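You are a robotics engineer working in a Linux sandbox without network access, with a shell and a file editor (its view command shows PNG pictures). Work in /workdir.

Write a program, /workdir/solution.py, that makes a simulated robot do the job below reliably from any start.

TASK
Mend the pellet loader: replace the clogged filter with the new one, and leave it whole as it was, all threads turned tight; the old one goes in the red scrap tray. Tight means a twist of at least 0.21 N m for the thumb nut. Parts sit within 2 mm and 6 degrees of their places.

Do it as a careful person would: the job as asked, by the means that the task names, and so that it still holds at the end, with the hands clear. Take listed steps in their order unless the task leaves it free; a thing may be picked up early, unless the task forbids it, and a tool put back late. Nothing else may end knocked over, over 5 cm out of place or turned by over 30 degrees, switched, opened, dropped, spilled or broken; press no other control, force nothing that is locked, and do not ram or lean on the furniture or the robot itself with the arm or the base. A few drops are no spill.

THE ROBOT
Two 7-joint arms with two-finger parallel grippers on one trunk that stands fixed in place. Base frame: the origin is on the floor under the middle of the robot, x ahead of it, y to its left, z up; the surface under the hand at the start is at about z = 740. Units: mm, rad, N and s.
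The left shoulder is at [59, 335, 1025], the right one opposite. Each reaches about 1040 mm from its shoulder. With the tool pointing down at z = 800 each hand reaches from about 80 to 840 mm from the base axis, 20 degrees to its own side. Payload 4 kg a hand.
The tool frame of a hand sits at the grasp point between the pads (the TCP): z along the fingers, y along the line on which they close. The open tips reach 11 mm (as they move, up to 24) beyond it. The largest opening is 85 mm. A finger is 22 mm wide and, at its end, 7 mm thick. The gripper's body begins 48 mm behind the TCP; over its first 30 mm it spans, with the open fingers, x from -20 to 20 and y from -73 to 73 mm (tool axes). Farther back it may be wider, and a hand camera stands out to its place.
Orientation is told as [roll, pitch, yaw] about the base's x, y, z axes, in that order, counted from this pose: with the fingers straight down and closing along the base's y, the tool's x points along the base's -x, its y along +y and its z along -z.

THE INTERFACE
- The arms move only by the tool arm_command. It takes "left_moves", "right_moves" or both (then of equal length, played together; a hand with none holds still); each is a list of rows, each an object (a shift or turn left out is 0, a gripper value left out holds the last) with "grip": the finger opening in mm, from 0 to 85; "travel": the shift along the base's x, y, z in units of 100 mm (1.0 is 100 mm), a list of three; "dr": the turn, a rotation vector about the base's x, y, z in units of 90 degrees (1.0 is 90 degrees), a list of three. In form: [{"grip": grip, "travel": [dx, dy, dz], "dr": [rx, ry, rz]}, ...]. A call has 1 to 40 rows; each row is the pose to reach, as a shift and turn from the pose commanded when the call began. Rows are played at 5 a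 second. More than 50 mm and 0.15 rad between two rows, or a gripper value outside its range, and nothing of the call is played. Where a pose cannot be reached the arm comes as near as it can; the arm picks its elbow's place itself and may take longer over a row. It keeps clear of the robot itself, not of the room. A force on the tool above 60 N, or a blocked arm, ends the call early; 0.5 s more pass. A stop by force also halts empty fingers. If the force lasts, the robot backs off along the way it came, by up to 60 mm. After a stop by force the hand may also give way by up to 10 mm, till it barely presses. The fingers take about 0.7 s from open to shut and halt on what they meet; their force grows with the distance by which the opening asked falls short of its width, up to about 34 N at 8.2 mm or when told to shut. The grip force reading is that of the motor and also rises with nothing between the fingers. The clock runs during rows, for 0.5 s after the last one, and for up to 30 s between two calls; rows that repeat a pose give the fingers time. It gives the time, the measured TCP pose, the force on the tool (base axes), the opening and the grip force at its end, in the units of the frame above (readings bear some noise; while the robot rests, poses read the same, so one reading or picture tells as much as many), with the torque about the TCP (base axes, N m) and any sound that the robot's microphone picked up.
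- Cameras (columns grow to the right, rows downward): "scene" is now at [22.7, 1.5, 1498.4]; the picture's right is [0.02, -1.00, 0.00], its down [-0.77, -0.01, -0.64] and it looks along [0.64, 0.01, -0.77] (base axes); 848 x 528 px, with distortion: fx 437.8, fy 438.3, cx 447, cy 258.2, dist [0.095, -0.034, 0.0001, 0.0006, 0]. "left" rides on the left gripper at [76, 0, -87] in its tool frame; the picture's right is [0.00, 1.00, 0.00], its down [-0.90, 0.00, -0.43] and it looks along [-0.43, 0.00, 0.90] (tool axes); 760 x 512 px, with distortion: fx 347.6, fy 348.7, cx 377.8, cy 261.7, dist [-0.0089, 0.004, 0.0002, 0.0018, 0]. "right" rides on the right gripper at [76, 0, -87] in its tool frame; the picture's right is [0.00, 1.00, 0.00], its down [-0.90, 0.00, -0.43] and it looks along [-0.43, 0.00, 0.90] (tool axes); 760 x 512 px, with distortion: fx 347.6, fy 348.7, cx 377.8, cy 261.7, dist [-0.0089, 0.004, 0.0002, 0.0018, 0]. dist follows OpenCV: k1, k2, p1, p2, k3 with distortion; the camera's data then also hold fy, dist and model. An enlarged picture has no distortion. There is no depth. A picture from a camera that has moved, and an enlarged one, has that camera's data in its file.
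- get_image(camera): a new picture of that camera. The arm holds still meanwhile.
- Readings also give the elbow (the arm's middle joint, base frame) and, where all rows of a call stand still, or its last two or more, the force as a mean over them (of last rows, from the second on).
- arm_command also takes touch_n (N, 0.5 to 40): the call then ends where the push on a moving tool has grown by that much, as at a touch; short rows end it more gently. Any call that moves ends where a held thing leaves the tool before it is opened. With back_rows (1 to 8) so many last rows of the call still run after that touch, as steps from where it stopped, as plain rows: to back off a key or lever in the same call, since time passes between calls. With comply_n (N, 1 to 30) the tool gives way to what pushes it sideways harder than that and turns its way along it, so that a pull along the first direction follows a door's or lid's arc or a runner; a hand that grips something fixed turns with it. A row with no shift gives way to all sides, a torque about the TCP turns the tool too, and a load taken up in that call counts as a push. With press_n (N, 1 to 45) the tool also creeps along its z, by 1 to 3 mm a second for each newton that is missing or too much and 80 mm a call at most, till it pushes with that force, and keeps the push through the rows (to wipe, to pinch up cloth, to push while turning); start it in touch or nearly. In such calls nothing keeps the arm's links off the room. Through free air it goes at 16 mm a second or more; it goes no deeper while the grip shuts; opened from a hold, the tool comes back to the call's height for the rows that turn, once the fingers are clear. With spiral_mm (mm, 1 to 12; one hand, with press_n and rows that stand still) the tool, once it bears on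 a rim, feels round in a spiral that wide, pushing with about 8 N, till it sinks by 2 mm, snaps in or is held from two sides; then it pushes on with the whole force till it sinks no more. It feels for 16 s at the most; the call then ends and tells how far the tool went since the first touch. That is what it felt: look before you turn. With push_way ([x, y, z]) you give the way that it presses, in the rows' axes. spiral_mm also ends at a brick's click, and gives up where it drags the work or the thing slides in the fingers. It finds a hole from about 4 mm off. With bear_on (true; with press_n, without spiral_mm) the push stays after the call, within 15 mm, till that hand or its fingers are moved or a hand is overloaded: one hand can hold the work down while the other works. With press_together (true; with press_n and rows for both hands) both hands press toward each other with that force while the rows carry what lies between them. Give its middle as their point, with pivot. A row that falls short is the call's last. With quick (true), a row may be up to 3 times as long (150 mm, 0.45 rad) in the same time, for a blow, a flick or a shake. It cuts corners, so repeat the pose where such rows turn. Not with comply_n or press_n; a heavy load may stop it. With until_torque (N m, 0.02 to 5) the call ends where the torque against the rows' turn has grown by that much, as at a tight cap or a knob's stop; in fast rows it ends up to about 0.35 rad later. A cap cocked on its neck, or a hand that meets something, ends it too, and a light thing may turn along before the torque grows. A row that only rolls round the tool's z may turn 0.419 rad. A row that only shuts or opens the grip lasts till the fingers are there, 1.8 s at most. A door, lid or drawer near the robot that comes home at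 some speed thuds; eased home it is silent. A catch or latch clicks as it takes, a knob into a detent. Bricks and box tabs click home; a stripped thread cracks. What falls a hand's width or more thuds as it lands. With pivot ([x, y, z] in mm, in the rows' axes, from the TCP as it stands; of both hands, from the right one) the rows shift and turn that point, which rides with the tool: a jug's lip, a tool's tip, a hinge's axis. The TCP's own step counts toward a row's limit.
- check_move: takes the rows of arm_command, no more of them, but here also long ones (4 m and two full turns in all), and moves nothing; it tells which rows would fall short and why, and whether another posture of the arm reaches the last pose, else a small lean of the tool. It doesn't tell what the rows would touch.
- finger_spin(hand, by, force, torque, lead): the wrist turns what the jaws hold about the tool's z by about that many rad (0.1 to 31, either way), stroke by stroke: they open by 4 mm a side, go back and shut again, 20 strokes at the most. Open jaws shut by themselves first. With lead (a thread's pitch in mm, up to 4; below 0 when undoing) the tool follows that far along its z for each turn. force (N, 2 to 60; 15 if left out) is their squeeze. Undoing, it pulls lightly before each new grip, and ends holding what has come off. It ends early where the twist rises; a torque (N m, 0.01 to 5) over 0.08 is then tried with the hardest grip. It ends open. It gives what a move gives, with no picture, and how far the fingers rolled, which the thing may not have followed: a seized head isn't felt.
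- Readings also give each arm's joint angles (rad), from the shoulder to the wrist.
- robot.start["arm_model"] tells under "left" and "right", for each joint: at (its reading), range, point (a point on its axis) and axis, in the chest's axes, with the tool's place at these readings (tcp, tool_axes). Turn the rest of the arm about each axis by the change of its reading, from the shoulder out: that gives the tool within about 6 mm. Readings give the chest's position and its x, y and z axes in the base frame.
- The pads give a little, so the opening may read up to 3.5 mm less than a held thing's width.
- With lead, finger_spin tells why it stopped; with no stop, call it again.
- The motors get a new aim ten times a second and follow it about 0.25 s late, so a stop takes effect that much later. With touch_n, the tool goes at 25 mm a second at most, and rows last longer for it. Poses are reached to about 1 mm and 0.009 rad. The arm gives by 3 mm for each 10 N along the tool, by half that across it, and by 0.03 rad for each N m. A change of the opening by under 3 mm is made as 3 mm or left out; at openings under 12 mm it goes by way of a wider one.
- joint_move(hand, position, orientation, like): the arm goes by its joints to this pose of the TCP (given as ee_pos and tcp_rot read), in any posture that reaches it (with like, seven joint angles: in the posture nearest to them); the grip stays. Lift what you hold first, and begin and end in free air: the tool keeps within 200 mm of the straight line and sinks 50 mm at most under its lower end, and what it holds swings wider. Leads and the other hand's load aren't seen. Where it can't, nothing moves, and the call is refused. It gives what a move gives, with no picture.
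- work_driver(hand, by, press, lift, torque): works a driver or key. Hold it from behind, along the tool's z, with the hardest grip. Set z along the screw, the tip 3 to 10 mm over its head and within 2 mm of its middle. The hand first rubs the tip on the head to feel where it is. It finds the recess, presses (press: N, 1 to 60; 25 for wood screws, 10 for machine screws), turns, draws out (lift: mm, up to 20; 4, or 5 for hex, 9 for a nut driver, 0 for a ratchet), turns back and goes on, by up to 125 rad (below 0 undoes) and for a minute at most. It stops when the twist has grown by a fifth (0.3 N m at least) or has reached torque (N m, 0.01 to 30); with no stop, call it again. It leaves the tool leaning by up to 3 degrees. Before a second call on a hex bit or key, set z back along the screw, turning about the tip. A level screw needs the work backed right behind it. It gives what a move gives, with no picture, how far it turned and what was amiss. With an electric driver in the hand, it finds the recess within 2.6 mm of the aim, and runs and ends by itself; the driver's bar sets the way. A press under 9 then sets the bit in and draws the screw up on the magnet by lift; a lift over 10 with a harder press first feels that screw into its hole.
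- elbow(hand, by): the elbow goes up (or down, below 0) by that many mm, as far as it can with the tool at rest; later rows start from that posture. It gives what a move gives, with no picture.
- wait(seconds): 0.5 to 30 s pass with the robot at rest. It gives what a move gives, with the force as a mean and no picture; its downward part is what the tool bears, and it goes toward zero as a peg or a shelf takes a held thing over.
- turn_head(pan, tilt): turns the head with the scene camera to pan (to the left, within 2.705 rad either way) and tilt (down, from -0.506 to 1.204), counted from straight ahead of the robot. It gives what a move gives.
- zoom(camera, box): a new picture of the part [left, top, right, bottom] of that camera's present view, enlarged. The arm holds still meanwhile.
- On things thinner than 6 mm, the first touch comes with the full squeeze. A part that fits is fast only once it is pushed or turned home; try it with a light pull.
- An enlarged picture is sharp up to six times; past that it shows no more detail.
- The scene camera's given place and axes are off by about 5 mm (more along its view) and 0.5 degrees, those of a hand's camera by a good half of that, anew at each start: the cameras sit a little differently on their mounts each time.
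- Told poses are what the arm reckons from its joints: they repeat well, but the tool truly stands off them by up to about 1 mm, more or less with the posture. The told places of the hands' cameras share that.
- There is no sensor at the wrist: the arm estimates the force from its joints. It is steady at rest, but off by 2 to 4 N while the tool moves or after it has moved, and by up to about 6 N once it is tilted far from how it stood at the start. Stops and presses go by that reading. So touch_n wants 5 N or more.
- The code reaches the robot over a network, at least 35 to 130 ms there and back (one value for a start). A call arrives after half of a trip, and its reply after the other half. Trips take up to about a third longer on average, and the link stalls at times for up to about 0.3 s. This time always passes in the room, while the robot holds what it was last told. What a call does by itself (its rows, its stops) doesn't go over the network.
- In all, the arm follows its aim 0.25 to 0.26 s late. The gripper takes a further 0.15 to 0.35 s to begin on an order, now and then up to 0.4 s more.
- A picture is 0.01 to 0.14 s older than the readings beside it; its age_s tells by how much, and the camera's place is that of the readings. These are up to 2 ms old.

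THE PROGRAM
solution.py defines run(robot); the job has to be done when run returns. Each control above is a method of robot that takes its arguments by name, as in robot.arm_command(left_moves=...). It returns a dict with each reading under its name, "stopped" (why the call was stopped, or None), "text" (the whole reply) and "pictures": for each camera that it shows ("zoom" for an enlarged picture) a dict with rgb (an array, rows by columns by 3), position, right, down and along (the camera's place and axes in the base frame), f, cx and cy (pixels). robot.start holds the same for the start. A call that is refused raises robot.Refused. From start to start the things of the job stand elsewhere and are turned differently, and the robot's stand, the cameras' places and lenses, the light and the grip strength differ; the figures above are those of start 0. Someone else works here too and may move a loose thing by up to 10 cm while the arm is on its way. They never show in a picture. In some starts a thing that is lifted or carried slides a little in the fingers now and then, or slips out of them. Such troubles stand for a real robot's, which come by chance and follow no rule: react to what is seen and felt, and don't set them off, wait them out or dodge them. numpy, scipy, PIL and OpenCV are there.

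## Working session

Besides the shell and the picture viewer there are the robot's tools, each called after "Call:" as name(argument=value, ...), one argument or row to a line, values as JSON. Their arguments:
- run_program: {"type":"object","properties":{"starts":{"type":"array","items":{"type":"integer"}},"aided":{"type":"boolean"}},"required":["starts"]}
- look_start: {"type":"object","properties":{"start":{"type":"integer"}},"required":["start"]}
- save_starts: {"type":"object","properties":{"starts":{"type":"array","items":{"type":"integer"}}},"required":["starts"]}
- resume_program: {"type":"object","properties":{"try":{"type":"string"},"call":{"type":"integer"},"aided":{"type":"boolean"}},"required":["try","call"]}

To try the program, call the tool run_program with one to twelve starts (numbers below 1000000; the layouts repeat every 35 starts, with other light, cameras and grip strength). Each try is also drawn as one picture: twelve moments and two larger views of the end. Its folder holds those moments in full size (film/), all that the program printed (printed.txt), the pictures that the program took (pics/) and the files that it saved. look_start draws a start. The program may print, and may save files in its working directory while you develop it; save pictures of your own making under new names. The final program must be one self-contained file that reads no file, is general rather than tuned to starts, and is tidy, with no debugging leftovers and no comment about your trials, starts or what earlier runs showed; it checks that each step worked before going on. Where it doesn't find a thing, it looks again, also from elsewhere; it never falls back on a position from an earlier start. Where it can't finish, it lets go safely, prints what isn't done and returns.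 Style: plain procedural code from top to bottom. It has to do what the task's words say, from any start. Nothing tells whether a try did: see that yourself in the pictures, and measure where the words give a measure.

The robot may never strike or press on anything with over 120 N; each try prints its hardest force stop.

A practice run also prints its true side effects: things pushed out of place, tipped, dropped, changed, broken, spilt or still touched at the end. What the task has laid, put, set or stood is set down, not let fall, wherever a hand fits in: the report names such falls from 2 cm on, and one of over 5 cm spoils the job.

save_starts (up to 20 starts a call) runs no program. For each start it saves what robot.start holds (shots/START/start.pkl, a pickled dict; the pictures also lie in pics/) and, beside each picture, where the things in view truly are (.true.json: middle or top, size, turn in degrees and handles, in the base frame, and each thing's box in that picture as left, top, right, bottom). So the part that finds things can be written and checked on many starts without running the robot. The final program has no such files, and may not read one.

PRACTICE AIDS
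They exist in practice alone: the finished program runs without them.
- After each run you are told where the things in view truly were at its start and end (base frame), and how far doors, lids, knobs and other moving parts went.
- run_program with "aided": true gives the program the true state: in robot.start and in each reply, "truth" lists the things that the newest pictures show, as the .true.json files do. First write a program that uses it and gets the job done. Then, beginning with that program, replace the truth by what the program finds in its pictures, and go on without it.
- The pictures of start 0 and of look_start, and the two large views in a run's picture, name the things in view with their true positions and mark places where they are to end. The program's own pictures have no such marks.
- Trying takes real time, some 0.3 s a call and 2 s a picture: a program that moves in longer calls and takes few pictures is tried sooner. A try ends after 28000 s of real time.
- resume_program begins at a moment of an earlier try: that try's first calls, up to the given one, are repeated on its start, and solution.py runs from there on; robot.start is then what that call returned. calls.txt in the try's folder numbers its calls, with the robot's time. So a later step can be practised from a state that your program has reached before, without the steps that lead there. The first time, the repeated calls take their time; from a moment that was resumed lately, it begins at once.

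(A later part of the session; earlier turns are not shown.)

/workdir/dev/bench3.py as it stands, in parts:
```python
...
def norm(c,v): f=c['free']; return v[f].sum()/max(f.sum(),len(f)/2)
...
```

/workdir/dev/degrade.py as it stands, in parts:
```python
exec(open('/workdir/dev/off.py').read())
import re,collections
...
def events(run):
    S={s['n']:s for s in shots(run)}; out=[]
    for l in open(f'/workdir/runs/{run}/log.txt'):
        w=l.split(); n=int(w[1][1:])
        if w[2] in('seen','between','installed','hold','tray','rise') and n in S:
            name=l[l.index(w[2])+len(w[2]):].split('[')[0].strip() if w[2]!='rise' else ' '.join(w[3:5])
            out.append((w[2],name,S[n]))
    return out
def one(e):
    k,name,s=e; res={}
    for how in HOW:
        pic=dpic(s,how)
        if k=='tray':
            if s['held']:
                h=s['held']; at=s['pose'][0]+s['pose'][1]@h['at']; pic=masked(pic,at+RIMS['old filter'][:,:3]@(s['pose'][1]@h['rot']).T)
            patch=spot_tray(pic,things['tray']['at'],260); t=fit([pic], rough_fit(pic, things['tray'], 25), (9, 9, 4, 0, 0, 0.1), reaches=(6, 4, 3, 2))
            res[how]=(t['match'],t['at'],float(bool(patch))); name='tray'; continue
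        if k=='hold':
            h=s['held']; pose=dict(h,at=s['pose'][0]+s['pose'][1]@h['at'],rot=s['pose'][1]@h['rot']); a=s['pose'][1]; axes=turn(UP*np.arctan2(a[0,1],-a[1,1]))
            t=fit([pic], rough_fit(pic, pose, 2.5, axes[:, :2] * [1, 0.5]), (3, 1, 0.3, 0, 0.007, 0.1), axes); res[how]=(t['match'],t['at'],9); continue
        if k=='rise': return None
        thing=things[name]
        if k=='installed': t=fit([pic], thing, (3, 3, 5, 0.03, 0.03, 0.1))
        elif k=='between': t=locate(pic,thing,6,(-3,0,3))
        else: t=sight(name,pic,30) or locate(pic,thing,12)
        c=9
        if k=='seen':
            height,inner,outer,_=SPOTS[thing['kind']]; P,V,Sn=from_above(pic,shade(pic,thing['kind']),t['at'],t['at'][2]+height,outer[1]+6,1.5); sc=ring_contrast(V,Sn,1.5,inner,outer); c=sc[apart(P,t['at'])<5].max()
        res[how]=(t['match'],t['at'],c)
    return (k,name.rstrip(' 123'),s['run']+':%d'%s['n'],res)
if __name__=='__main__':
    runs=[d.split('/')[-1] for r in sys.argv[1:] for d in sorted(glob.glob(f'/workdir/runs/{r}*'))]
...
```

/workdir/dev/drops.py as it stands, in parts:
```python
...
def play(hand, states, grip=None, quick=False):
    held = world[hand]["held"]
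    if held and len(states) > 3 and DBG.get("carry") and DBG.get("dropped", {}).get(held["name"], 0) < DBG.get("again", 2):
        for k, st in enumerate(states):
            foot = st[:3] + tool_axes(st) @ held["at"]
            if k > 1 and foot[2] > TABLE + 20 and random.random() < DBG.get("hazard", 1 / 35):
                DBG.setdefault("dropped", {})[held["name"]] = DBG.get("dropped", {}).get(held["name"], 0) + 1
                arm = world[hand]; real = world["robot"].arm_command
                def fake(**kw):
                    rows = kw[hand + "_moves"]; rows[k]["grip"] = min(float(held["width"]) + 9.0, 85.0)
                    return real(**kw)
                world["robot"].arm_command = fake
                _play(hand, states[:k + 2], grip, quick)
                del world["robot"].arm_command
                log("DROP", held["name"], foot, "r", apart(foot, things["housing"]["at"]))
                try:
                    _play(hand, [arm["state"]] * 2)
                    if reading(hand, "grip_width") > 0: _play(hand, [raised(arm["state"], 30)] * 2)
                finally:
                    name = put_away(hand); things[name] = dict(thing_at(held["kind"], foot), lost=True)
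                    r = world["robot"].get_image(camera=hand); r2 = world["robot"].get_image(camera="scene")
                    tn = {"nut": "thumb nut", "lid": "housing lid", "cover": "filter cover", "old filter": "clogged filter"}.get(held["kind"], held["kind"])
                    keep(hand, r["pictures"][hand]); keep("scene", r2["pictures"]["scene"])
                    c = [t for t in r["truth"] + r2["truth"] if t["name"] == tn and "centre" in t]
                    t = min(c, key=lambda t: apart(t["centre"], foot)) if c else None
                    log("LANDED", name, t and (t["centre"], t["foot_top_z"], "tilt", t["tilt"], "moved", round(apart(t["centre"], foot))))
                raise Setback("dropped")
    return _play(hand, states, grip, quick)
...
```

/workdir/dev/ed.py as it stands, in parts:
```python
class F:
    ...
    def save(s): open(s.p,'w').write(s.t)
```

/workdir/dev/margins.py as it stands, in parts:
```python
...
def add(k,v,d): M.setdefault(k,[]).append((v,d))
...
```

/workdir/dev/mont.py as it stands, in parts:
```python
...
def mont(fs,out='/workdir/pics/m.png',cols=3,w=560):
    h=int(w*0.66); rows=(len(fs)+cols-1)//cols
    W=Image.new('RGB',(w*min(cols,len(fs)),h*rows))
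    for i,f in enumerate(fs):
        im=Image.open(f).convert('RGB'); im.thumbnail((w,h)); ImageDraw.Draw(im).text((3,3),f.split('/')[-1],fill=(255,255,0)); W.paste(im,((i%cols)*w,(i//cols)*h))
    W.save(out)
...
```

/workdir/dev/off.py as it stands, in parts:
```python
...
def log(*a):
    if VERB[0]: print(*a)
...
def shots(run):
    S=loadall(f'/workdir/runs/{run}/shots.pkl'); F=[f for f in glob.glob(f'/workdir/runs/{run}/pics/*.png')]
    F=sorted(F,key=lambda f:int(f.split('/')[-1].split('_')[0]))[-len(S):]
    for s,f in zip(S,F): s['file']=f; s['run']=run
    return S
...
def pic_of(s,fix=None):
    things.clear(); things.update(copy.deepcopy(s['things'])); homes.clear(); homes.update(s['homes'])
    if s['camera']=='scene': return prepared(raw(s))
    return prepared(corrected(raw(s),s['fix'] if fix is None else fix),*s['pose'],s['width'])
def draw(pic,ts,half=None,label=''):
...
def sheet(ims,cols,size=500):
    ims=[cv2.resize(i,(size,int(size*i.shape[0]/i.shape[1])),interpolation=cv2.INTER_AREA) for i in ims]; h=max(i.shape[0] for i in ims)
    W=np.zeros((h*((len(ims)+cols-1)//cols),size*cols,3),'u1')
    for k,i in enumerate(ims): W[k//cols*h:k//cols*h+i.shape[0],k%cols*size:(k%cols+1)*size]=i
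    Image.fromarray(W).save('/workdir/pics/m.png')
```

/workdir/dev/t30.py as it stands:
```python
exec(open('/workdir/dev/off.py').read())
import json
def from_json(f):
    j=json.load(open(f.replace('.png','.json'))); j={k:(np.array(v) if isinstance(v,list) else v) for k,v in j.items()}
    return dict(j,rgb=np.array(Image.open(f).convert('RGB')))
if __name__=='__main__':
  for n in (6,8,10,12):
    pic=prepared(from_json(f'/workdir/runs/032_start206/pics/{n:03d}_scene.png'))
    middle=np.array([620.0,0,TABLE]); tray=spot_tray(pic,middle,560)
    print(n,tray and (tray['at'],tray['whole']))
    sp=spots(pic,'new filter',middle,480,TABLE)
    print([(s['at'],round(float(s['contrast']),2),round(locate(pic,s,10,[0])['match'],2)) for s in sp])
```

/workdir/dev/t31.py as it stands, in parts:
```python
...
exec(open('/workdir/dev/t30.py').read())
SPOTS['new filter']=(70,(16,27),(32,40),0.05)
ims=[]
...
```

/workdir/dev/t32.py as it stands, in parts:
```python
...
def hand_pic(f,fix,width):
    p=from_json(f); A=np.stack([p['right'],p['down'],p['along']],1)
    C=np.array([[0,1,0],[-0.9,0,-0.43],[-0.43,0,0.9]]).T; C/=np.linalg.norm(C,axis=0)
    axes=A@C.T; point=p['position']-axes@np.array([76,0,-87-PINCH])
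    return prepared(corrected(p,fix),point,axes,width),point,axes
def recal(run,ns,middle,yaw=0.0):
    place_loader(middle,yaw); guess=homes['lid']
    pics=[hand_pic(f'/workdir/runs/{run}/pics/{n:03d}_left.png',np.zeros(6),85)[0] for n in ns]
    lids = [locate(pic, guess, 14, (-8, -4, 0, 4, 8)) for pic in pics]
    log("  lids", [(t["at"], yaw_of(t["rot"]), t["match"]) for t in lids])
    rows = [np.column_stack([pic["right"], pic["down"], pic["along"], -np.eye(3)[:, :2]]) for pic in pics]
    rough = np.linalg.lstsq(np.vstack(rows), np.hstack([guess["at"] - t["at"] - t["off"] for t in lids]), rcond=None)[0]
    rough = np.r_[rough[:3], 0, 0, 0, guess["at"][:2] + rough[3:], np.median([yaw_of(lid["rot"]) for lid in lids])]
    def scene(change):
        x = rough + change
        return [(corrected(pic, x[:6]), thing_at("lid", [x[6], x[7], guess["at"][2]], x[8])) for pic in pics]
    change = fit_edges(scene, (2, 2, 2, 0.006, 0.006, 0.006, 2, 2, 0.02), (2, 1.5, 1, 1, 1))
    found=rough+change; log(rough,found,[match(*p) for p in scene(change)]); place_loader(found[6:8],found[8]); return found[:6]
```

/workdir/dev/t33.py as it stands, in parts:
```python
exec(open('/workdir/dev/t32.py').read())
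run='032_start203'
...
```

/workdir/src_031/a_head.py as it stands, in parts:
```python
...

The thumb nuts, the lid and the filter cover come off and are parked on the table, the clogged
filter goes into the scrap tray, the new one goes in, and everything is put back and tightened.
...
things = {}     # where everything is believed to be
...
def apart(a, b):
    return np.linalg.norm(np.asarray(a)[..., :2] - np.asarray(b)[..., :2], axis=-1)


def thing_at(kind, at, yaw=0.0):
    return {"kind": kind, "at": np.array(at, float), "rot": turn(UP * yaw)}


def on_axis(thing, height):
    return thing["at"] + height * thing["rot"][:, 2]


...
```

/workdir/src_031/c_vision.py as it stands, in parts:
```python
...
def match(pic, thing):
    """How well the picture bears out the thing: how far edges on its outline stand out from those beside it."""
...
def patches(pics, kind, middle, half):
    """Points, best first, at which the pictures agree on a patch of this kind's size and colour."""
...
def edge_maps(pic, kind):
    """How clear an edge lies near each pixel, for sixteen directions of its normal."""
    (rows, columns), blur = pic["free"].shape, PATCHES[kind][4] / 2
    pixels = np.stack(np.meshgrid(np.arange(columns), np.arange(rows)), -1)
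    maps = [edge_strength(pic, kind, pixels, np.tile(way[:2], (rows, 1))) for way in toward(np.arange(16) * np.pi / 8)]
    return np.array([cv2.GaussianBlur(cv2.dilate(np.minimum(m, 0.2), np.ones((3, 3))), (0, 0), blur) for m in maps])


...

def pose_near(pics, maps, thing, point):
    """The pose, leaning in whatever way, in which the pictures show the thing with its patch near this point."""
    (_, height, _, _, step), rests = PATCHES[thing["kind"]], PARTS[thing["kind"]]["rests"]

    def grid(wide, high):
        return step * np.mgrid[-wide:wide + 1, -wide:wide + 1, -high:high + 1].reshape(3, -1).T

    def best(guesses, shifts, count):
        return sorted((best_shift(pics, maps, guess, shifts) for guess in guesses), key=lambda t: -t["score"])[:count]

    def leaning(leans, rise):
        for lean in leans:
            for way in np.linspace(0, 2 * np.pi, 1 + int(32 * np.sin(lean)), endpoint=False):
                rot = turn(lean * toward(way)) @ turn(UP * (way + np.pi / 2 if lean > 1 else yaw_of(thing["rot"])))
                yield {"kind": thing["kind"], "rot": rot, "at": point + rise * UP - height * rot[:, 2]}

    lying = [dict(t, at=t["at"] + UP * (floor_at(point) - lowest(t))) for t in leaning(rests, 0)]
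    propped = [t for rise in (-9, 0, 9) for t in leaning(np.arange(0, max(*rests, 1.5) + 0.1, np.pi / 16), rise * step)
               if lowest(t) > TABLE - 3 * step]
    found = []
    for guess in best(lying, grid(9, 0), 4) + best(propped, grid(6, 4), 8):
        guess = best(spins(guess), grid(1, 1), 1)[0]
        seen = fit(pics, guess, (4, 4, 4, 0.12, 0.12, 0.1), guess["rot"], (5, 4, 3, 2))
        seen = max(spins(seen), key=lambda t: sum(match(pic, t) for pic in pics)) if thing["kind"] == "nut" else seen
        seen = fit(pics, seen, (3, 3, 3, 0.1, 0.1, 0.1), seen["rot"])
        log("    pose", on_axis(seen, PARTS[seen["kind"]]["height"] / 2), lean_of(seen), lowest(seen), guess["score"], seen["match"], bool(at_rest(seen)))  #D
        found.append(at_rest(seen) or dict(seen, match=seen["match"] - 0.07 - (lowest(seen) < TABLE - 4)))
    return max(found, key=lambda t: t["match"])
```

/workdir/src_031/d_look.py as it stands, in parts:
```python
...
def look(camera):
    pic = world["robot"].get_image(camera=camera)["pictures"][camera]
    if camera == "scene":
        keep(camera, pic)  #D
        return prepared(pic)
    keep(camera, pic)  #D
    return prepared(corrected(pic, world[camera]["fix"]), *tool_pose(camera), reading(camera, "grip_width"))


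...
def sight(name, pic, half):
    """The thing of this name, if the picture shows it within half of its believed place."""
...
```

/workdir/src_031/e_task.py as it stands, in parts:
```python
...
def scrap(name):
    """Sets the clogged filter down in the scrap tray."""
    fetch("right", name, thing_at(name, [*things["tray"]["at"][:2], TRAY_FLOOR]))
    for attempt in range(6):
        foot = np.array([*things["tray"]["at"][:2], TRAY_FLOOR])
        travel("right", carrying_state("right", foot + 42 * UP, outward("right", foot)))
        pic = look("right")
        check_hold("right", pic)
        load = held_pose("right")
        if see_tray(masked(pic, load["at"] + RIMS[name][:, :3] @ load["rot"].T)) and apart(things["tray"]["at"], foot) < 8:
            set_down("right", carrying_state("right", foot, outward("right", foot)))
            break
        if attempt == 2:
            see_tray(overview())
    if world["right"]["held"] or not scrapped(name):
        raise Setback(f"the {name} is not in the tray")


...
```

```bash
cd /workdir && cat > dev/t35.py <<'E'
exec(open('/workdir/dev/t32.py').read())
VERB[0]=False
run='032_start208'
fix=recal(run,(13,15,18,20),np.array([660.,0,0])); print(fix,things['housing']['at'])
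things['tray']=thing_at('tray',[700,-330,740],np.pi/2); things['new filter']=thing_at('new filter',[549,128,740])
F=sorted(glob.glob(f'/workdir/runs/{run}/pics/*_left.png')); N=[int(f.split('/')[-1][:3]) for f in F]
calls=[l.split() for l in open(f'/workdir/runs/{run}/calls.txt')]; G=[c for c in calls if c[3]=='get_image']
allp=sorted(glob.glob(f'/workdir/runs/{run}/pics/*.png'))[3:]
print(len(G),len(allp))
groups=[];cur=[]
for i,(c,f) in enumerate(zip(G,allp)):
    if int(c[0])<60: continue
    cur.append((int(c[0]),f))
    nxt=float(calls[int(c[0])][1])-float(c[1]) if int(c[0])<len(calls) else 0
    if nxt>9 and len(cur)>=4: groups.append(cur[-4:]); print(cur[0][0],len(cur),end=' | '); cur=[]
print(); ims=[]; last=np.array([722,55,750.])
for g in groups[:6]+groups[6:30:3]:
    pics=[hand_pic(f,fix,85)[0] for n,f in g]; maps=[edge_maps(p,'nut') for p in pics]
    best=max((pose_near(pics,maps,things['nut 1'],p) for p in [p for p in patches(pics,'nut',last,90) if p[2]<790][:2]),key=lambda t:t['match'],default=None)
    if best is None: print(g[0][0],None); continue
    print(g[0][0],on_axis(best,9),best['rot'][:,2],round(best['match'],2)); ims.append(draw(pics[1],[best],110,str(g[0][0])))
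sheet(ims,5,300)
E
time python3 dev/t35.py
```

```text
[ 0.18  0.28 -1.87 -0.    0.01  0.  ] [660.88   0.9  740.  ]
233 233
65 4 | 78 4 | 91 4 | 104 4 | 117 4 | 130 4 | 143 4 | 156 4 | 169 4 | 177 8 | 199 8 | 223 5 | 234 5 | 245 5 | 256 5 | 267 5 | 278 5 | 289 5 | 300 6 | 314 5 | 325 5 | 338 5 | 349 5 | 360 5 | 371 5 | 382 6 | 396 5 | 407 5 | 418 5 | 429 5 | 440 46 | 630 6 | 644 8 | 
65 [750.86  42.52 754.5 ] [-0.97  0.23 -0.  ] 0.62
78 [751.23  42.28 754.5 ] [-0.98  0.19  0.  ] 0.56
91 [751.71  45.61 754.5 ] [-0.98  0.19  0.  ] 0.6
104 [751.16  42.47 754.5 ] [-0.98  0.19  0.  ] 0.56
117 [751.37  42.25 754.5 ] [-0.98  0.19  0.  ] 0.56
130 [751.47  45.79 754.5 ] [-0.98  0.21  0.  ] 0.59
143 [752.97  50.03 754.5 ] [-0.98  0.21  0.  ] 0.6
191 [712.56 150.72 754.5 ] [-0.84 -0.54  0.  ] 0.5
237 [707.2   45.97 754.5 ] [-0.28 -0.96  0.  ] 0.2
270 [650.03  72.38 754.5 ] [-0.7   0.71  0.  ] 0.2
306 [651.96  75.68 754.5 ] [ 0.12 -0.99 -0.  ] 0.22
341 [707.74  49.35 775.32] [-0.44 -0.9   0.  ] 0.21
374 [726.14  41.81 763.7 ] [-0.94 -0.34 -0.  ] 0.19
410 [646.01  76.82 752.7 ] [ 0.21 -0.72  0.66] 0.19
real	4m17.242s
user	4m22.466s
sys	0m6.362s
```

View /workdir/pics/m.png

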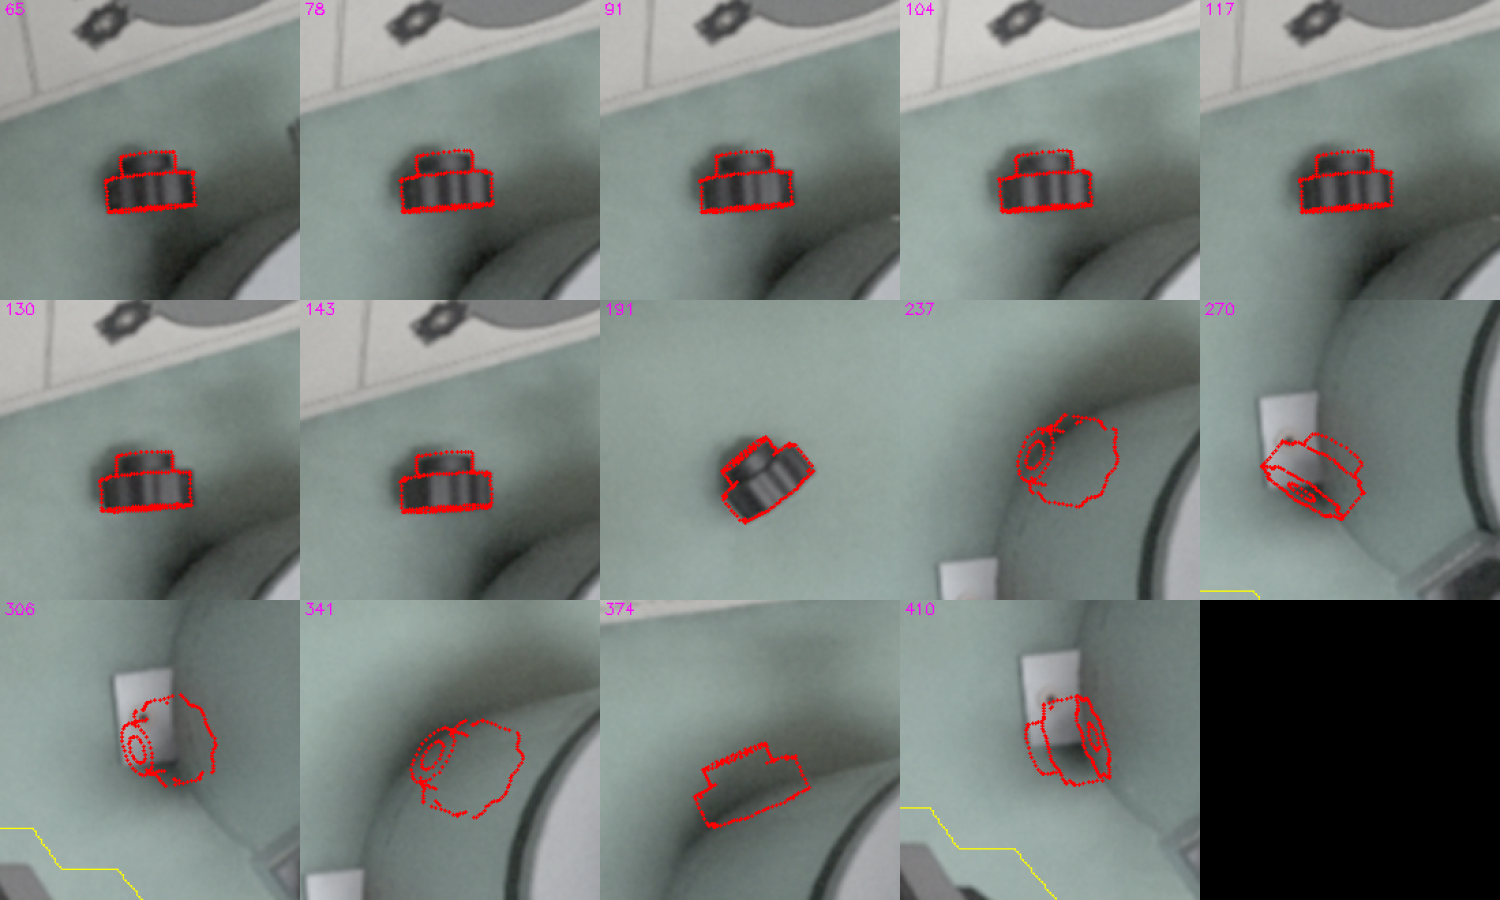

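```bash
cd /workdir && awk 'NR>=176 && NR<262' runs/032_start208/calls.txt | awk '{printf "%s:%s:%s ", $1,int($2),substr($4,1,1)} END{print ""}'; cat > dev/pn.py <<'E'
import sys,glob
sys.path.insert(0,'/workdir/dev'); from mont import mont
from PIL import Image
run=sys.argv[1]; calls=[l.split() for l in open(f'/workdir/runs/{run}/calls.txt')]; G=[int(c[0]) for c in calls if c[3]=='get_image']
allp=sorted(glob.glob(f'/workdir/runs/{run}/pics/*.png'),key=lambda f:int(f.split('/')[-1].split('_')[0]))[3:]
F=[f for n,f in zip(G,allp) if int(sys.argv[2])<=n<=int(sys.argv[3])]; print([(n,f.split('/')[-1][:4]) for n,f in zip(G,allp) if f in F])
mont(F,cols=4,w=380)
E
python3 dev/pn.py 032_start208 199 245
```

```text
176:407:a 177:407:g 178:409:a 179:410:g 180:411:a 181:413:a 182:416:a 183:416:g 184:418:a 185:419:a 186:420:a 187:421:a 188:421:g 189:423:a 190:426:a 191:426:g 192:428:a 193:428:g 194:430:a 195:430:g 196:432:a 197:432:g 198:448:a 199:448:g 200:450:a 201:450:g 202:453:a 203:454:a 204:456:a 205:456:g 206:459:a 207:459:a 208:461:a 209:462:a 210:462:g 211:464:a 212:465:a 213:465:a 214:469:a 215:469:g 216:471:a 217:472:g 218:473:a 219:474:g 220:475:a 221:476:g 222:491:a 223:491:g 224:494:a 225:497:a 226:497:g 227:499:a 228:499:g 229:501:a 230:501:g 231:503:a 232:503:g 233:515:a 234:516:g 235:518:a 236:521:a 237:521:g 238:523:a 239:523:g 240:525:a 241:525:g 242:527:a 243:527:g 244:541:a 245:541:g 246:544:a 247:547:a 248:547:g 249:549:a 250:549:g 251:551:a 252:551:g 253:553:a 254:553:g 255:569:a 256:569:g 257:571:a 258:574:a 259:574:g 260:576:a 261:576:g 
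[(199, '231_'), (201, '233_'), (205, '238_'), (210, '243_'), (215, '248_'), (217, '250_'), (219, '252_'), (221, '254_'), (223, '257_'), (226, '260_'), (228, '262_'), (230, '264_'), (232, '266_'), (234, '268_'), (237, '272_'), (239, '274_'), (241, '276_'), (243, '278_'), (245, '280_')]
```

View /workdir/pics/m.png

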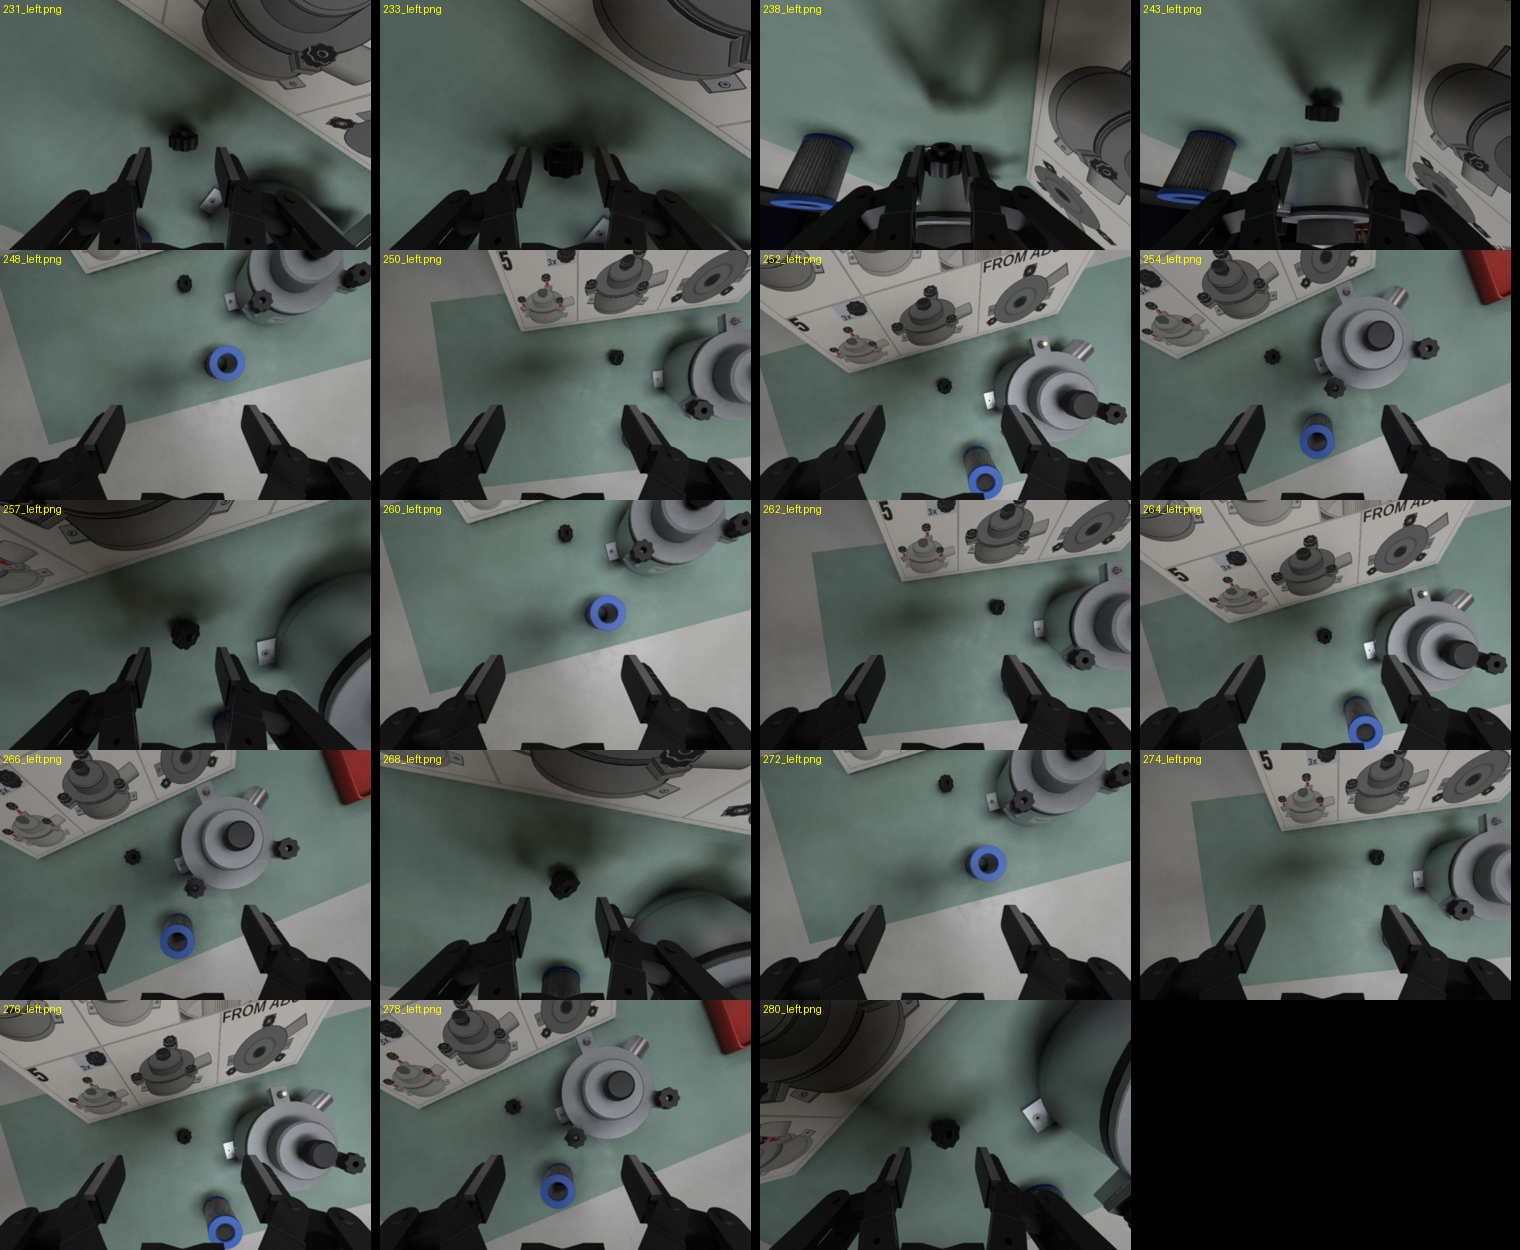

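```bash
cd /workdir && cat > dev/t36.py <<'E'
exec(open('/workdir/dev/t32.py').read())
VERB[0]=False
run='032_start208'
fix=recal(run,(13,15,18,20),np.array([660.,0,0]))
things['tray']=thing_at('tray',[700,-330,740],np.pi/2); things['new filter']=thing_at('new filter',[549,128,740])
ims=[]
for g,h in (((248,250,252,254),257),((260,262,264,266),268)):
    pics=[hand_pic(f'/workdir/runs/{run}/pics/{n:03d}_left.png',fix,85)[0] for n in g]; maps=[edge_maps(p,'nut') for p in pics]
    VERB[0]=True
    P=patches(pics,'nut',np.array([690,150,750.]),60)
    best=pose_near(pics,maps,things['nut 1'],P[0]); things['nut 1']=best
    print(on_axis(best,9),best['rot'][:,2],round(best['match'],2),[round(match(p,best),2) for p in pics])
    hp=hand_pic(f'/workdir/runs/{run}/pics/{h:03d}_left.png',fix,49.5)[0]; s=sight('nut 1',hp,30); VERB[0]=False
    ims+=[draw(p,[best],50) for p in pics]+[draw(hp,[best],90)]
sheet(ims,5,300)
E
time python3 dev/t36.py
```

```text
patches [[711.0, 156.0, 752.0, 0.67], [636.0, 114.0, 888.0, 0.23], [666.0, 90.0, 848.0, 0.19], [693.0, 126.0, 864.0, 0.17], [630.0, 138.0, 872.0, 0.16]]
    pose [711.97 156.77 751.23] 0.6954005363421498 738.5534659009977 0.7553885273425412 0.595815012259141 True
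    pose [712.02 155.71 746.66] 0.1899921954977231 736.1192781982217 0.7574911467529026 0.6259788027628406 True
    pose [711.97 156.84 751.42] 0.692178853351199 738.7523222092591 0.7437972326067077 0.5937131517483619 True
    pose [712.07 157.05 752.23] 0.7024288282661709 739.5441451496533 0.7286036270470962 0.5965436297358033 True
    pose [709.69 154.56 757.43] 2.7302563452343285 743.3868851652736 0.7333514408606798 0.4218899729361758 False
    pose [712.5  154.94 747.91] 0.21367131836092274 737.205129421362 0.7532463658038641 0.615185328069105 True
    pose [710.74 153.27 756.04] 2.8096803583766836 742.8048749131534 0.729526858720854 0.4094476041081462 False
    pose [712.48 154.9  748.02] 0.20214129486945479 737.4002802544986 0.7512752976756469 0.610965153249151 True
    pose [712.45 154.86 748.21] 0.20109881930487167 737.59537005602 0.7546817922251446 0.6112168646479816 True
    pose [712.63 155.79 746.04] 0.17245457581414553 735.6304885728578 0.7462637344067306 0.5767921904414952 True
    pose [710.9  154.52 756.58] 2.9698698682891855 745.2388361585138 0.7280190673922279 0.39065817561170113 False
    pose [709.54 153.42 755.4 ] 2.461418150979905 739.2838445097485 0.7270489820294035 0.4771270346538081 False
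[711.52 155.14 749.  ] [-0. -0.  1.] 0.63 [np.float64(0.34), np.float64(0.4), np.float64(0.55), np.float64(0.47)]
  sight nut 1 [715.28 153.61 740.  ] -5.994764670998848 0.2422170855020801
  sight nut 1 [715.4  153.08 740.  ] -4.984618165305278 0.22360360097773765
patches [[711.0, 156.0, 752.0, 0.67], [636.0, 114.0, 888.0, 0.23], [654.0, 90.0, 800.0, 0.19], [693.0, 126.0, 864.0, 0.17], [630.0, 141.0, 872.0, 0.16]]
    pose [712.27 156.92 751.8 ] 0.6910798055900356 739.1279558074303 0.7594399597307002 0.5831951483881785 True
    pose [712.17 155.79 746.91] 0.15949831904739944 736.5898399429755 0.7578353962638313 0.6095198429807993 True
    pose [712.36 156.78 751.43] 0.6863418846313203 738.7673457014728 0.7481529875973152 0.574733422820751 True
    pose [712.35 156.8  751.44] 0.687702178196038 738.7745317955053 0.7409859049307808 0.5750829007771784 True
    pose [712.36 156.87 751.57] 0.6912600360377318 738.8970924433033 0.7716307277899113 0.5786682736848809 True
    pose [712.32 156.85 751.53] 0.6879437802870636 738.8614208906945 0.7649714378623456 0.5768472650886389 True
    pose [712.38 156.8  751.43] 0.6876750161989024 738.7650967874114 0.7613424020310489 0.5757636640921602 True
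    pose [712.32 156.85 751.53] 0.6858511493436753 738.8616817171098 0.7599378894104893 0.5755782929671931 True
    pose [712.17 155.79 746.91] 0.15949831904739944 736.5898399429755 0.7578028180283816 0.6095198429807993 True
    pose [711.75 155.83 752.33] 0.4383553422544858 740.3630203679471 0.7596028224874837 0.593848146050309 False
    pose [712.1  154.89 749.3 ] 0.17097666387103333 738.8987833147154 0.7551210404655905 0.599362470453265 True
    pose [712.08 155.23 748.61] 0.2522928909677164 737.6474231312695 0.752295379645299 0.6142386180303567 False
[711.76 155.31 749.  ] [0. 0. 1.] 0.61 [np.float64(0.32), np.float64(0.41), np.float64(0.52), np.float64(0.47)]
  sight nut 1 [715.58 154.94 740.  ] -5.691790913046589 0.20244897539593354
  sight nut 1 [715.3 154.6 740. ] -0.18421223530833686 0.16044752339543056
real	0m31.794s
user	0m32.750s
sys	0m1.500s
```

View /workdir/pics/m.png

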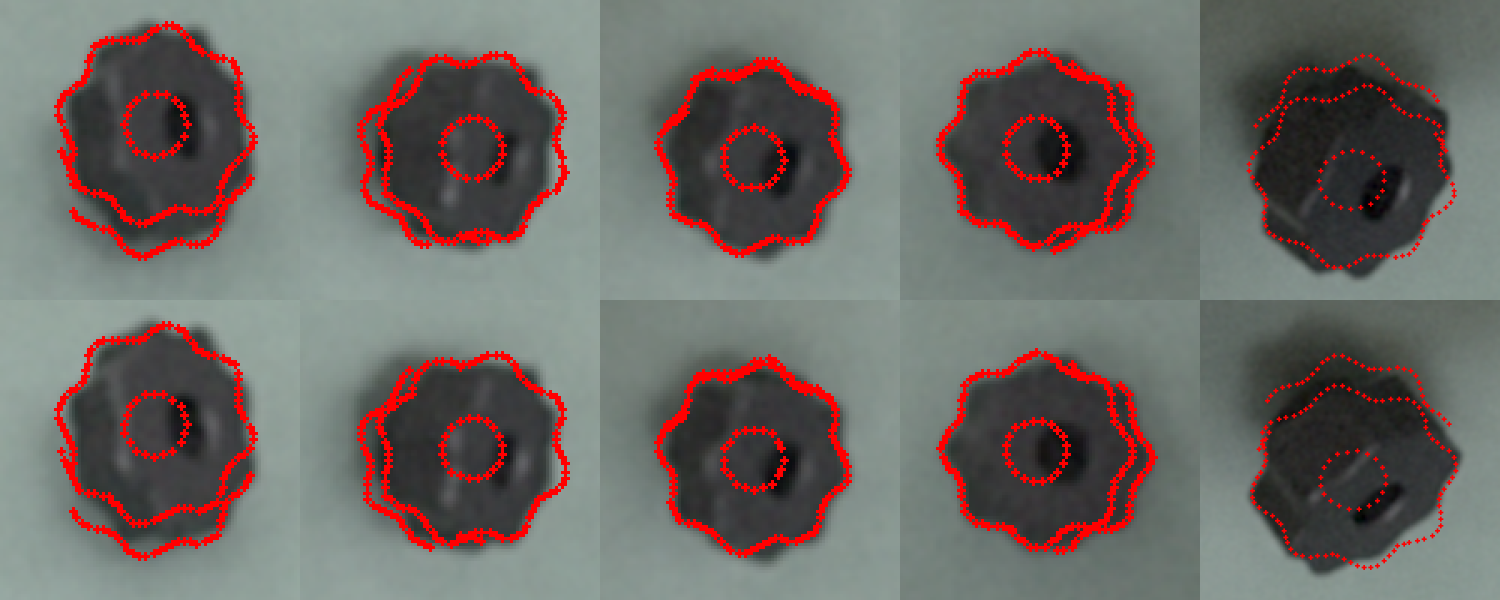

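```bash
cd /workdir; cat > dev/bench5.py <<'E'
exec(open('/workdir/dev/off.py').read())
from multiprocessing import Pool
cv2.setNumThreads(1)
TN={"nut":"thumb nut","lid":"housing lid","cover":"filter cover","old filter":"clogged filter","new filter":"new filter"}
def groups():
    out=[]
    for d in sorted(glob.glob('/workdir/runs/02[46]_*')+glob.glob('/workdir/runs/03[01]_*')):
        run=d.split('/')[-1]; S=shots(run); idx={s['n']:i for i,s in enumerate(S)}; done=set(); seenp=[]
        for l in open(d+'/log.txt'):
            w=l.split()
            if w[2]!='SEARCH': continue
            n=int(w[1][1:]); name=l[l.index('SEARCH')+7:l.index('[')].strip()
            if n in done or n not in idx: continue
            done.add(n); i=idx[n]; G=S[i-3:i+1]; kind=G[-1]['things'][name]['kind']
            if len({g['camera'] for g in G})>1 or G[0]['camera']=='scene': continue
            T=[t for g in G for t in g['truth'] or [] if t['name']==TN[kind] and 'centre' in t]
            others=[t['at'] for k,t in G[-1]['things'].items() if t['kind']==kind and k!=name]
            T=[t for t in T if all(apart(t['centre'],o)>15 for o in others) and apart(t['centre'],G[1]['pose'][0])<300]
            if not T: continue
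            t=T[-1]
            if any(k==kind and np.linalg.norm(np.subtract(c,t['centre']))<2 and abs(ti-t['tilt'])<3 for k,c,ti in seenp): continue
            seenp.append((kind,t['centre'],t['tilt']))
            nxt=S[i+1] if i+1<len(S) and S[i+1]['camera']!='scene' and S[i+1]['width']<80 and not S[i+1]['held'] and apart(S[i+1]['pose'][0],t['centre'])<40 else None
            out.append(dict(run=run,n=n,name=name,kind=kind,G=G,truth=t,hover=nxt))
    return out
def cands(pics,maps,thing,point):
    found=[]; real=at_rest
    src=open('/workdir/src_031/c_vision.py').read(); src=src[src.index('def pose_near'):]
    src=src[:src.index('        log("    pose"')]+'        found.append(seen)\n    return found\n'
    ns=dict(globals()); exec(src,ns); return ns['pose_near'](pics,maps,thing,point)
def one(g):
    pics=[pic_of(s) for s in g['G']]; kind=g['kind']; c=np.array(g['truth']['centre'],float)
    P=[p for p in patches(pics,kind,c,90) if np.linalg.norm(p-c)<(25 if kind=='nut' else 60)]
    if not P: return dict(g,cands=[])
    return dict(g,cands=cands(pics,[edge_maps(p,kind) for p in pics],things[g['name']],P[0]))
if __name__=='__main__':
    G=groups(); print(len(G),[(k,sum(g['kind']==k for g in G)) for k in TN],flush=True)
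    with Pool(2) as P: R=P.map(one,G,1)
    pickle.dump(R,open('/workdir/dev/bench5.pkl','wb')); print('done')
E
(timeout 3000 python3 dev/bench5.py > /tmp/b5.txt 2>&1 &); sleep 45; cat /tmp/b5.txt; python3 dev/pn.py 031_start155 1 1 >/dev/null 2>&1; python3 - <<'E'
from PIL import Image
import numpy as np
a=Image.open('/workdir/runs/032_start208/pics/243_left.png'); b=Image.open('/workdir/runs/032_start208/pics/254_left.png')
import glob
W=Image.new('RGB',(1500,520))
for k,f in enumerate(['257','280']):
    im=np.array(Image.open(f'/workdir/runs/032_start208/pics/{f}_left.png').convert('RGB')); W.paste(Image.fromarray((255*(im/255.)**.55).astype('u1')),(k*750,0))
W.save('/workdir/pics/m.png')
E
```

```text
161 [('nut', 77), ('lid', 28), ('cover', 25), ('old filter', 15), ('new filter', 16)]
```

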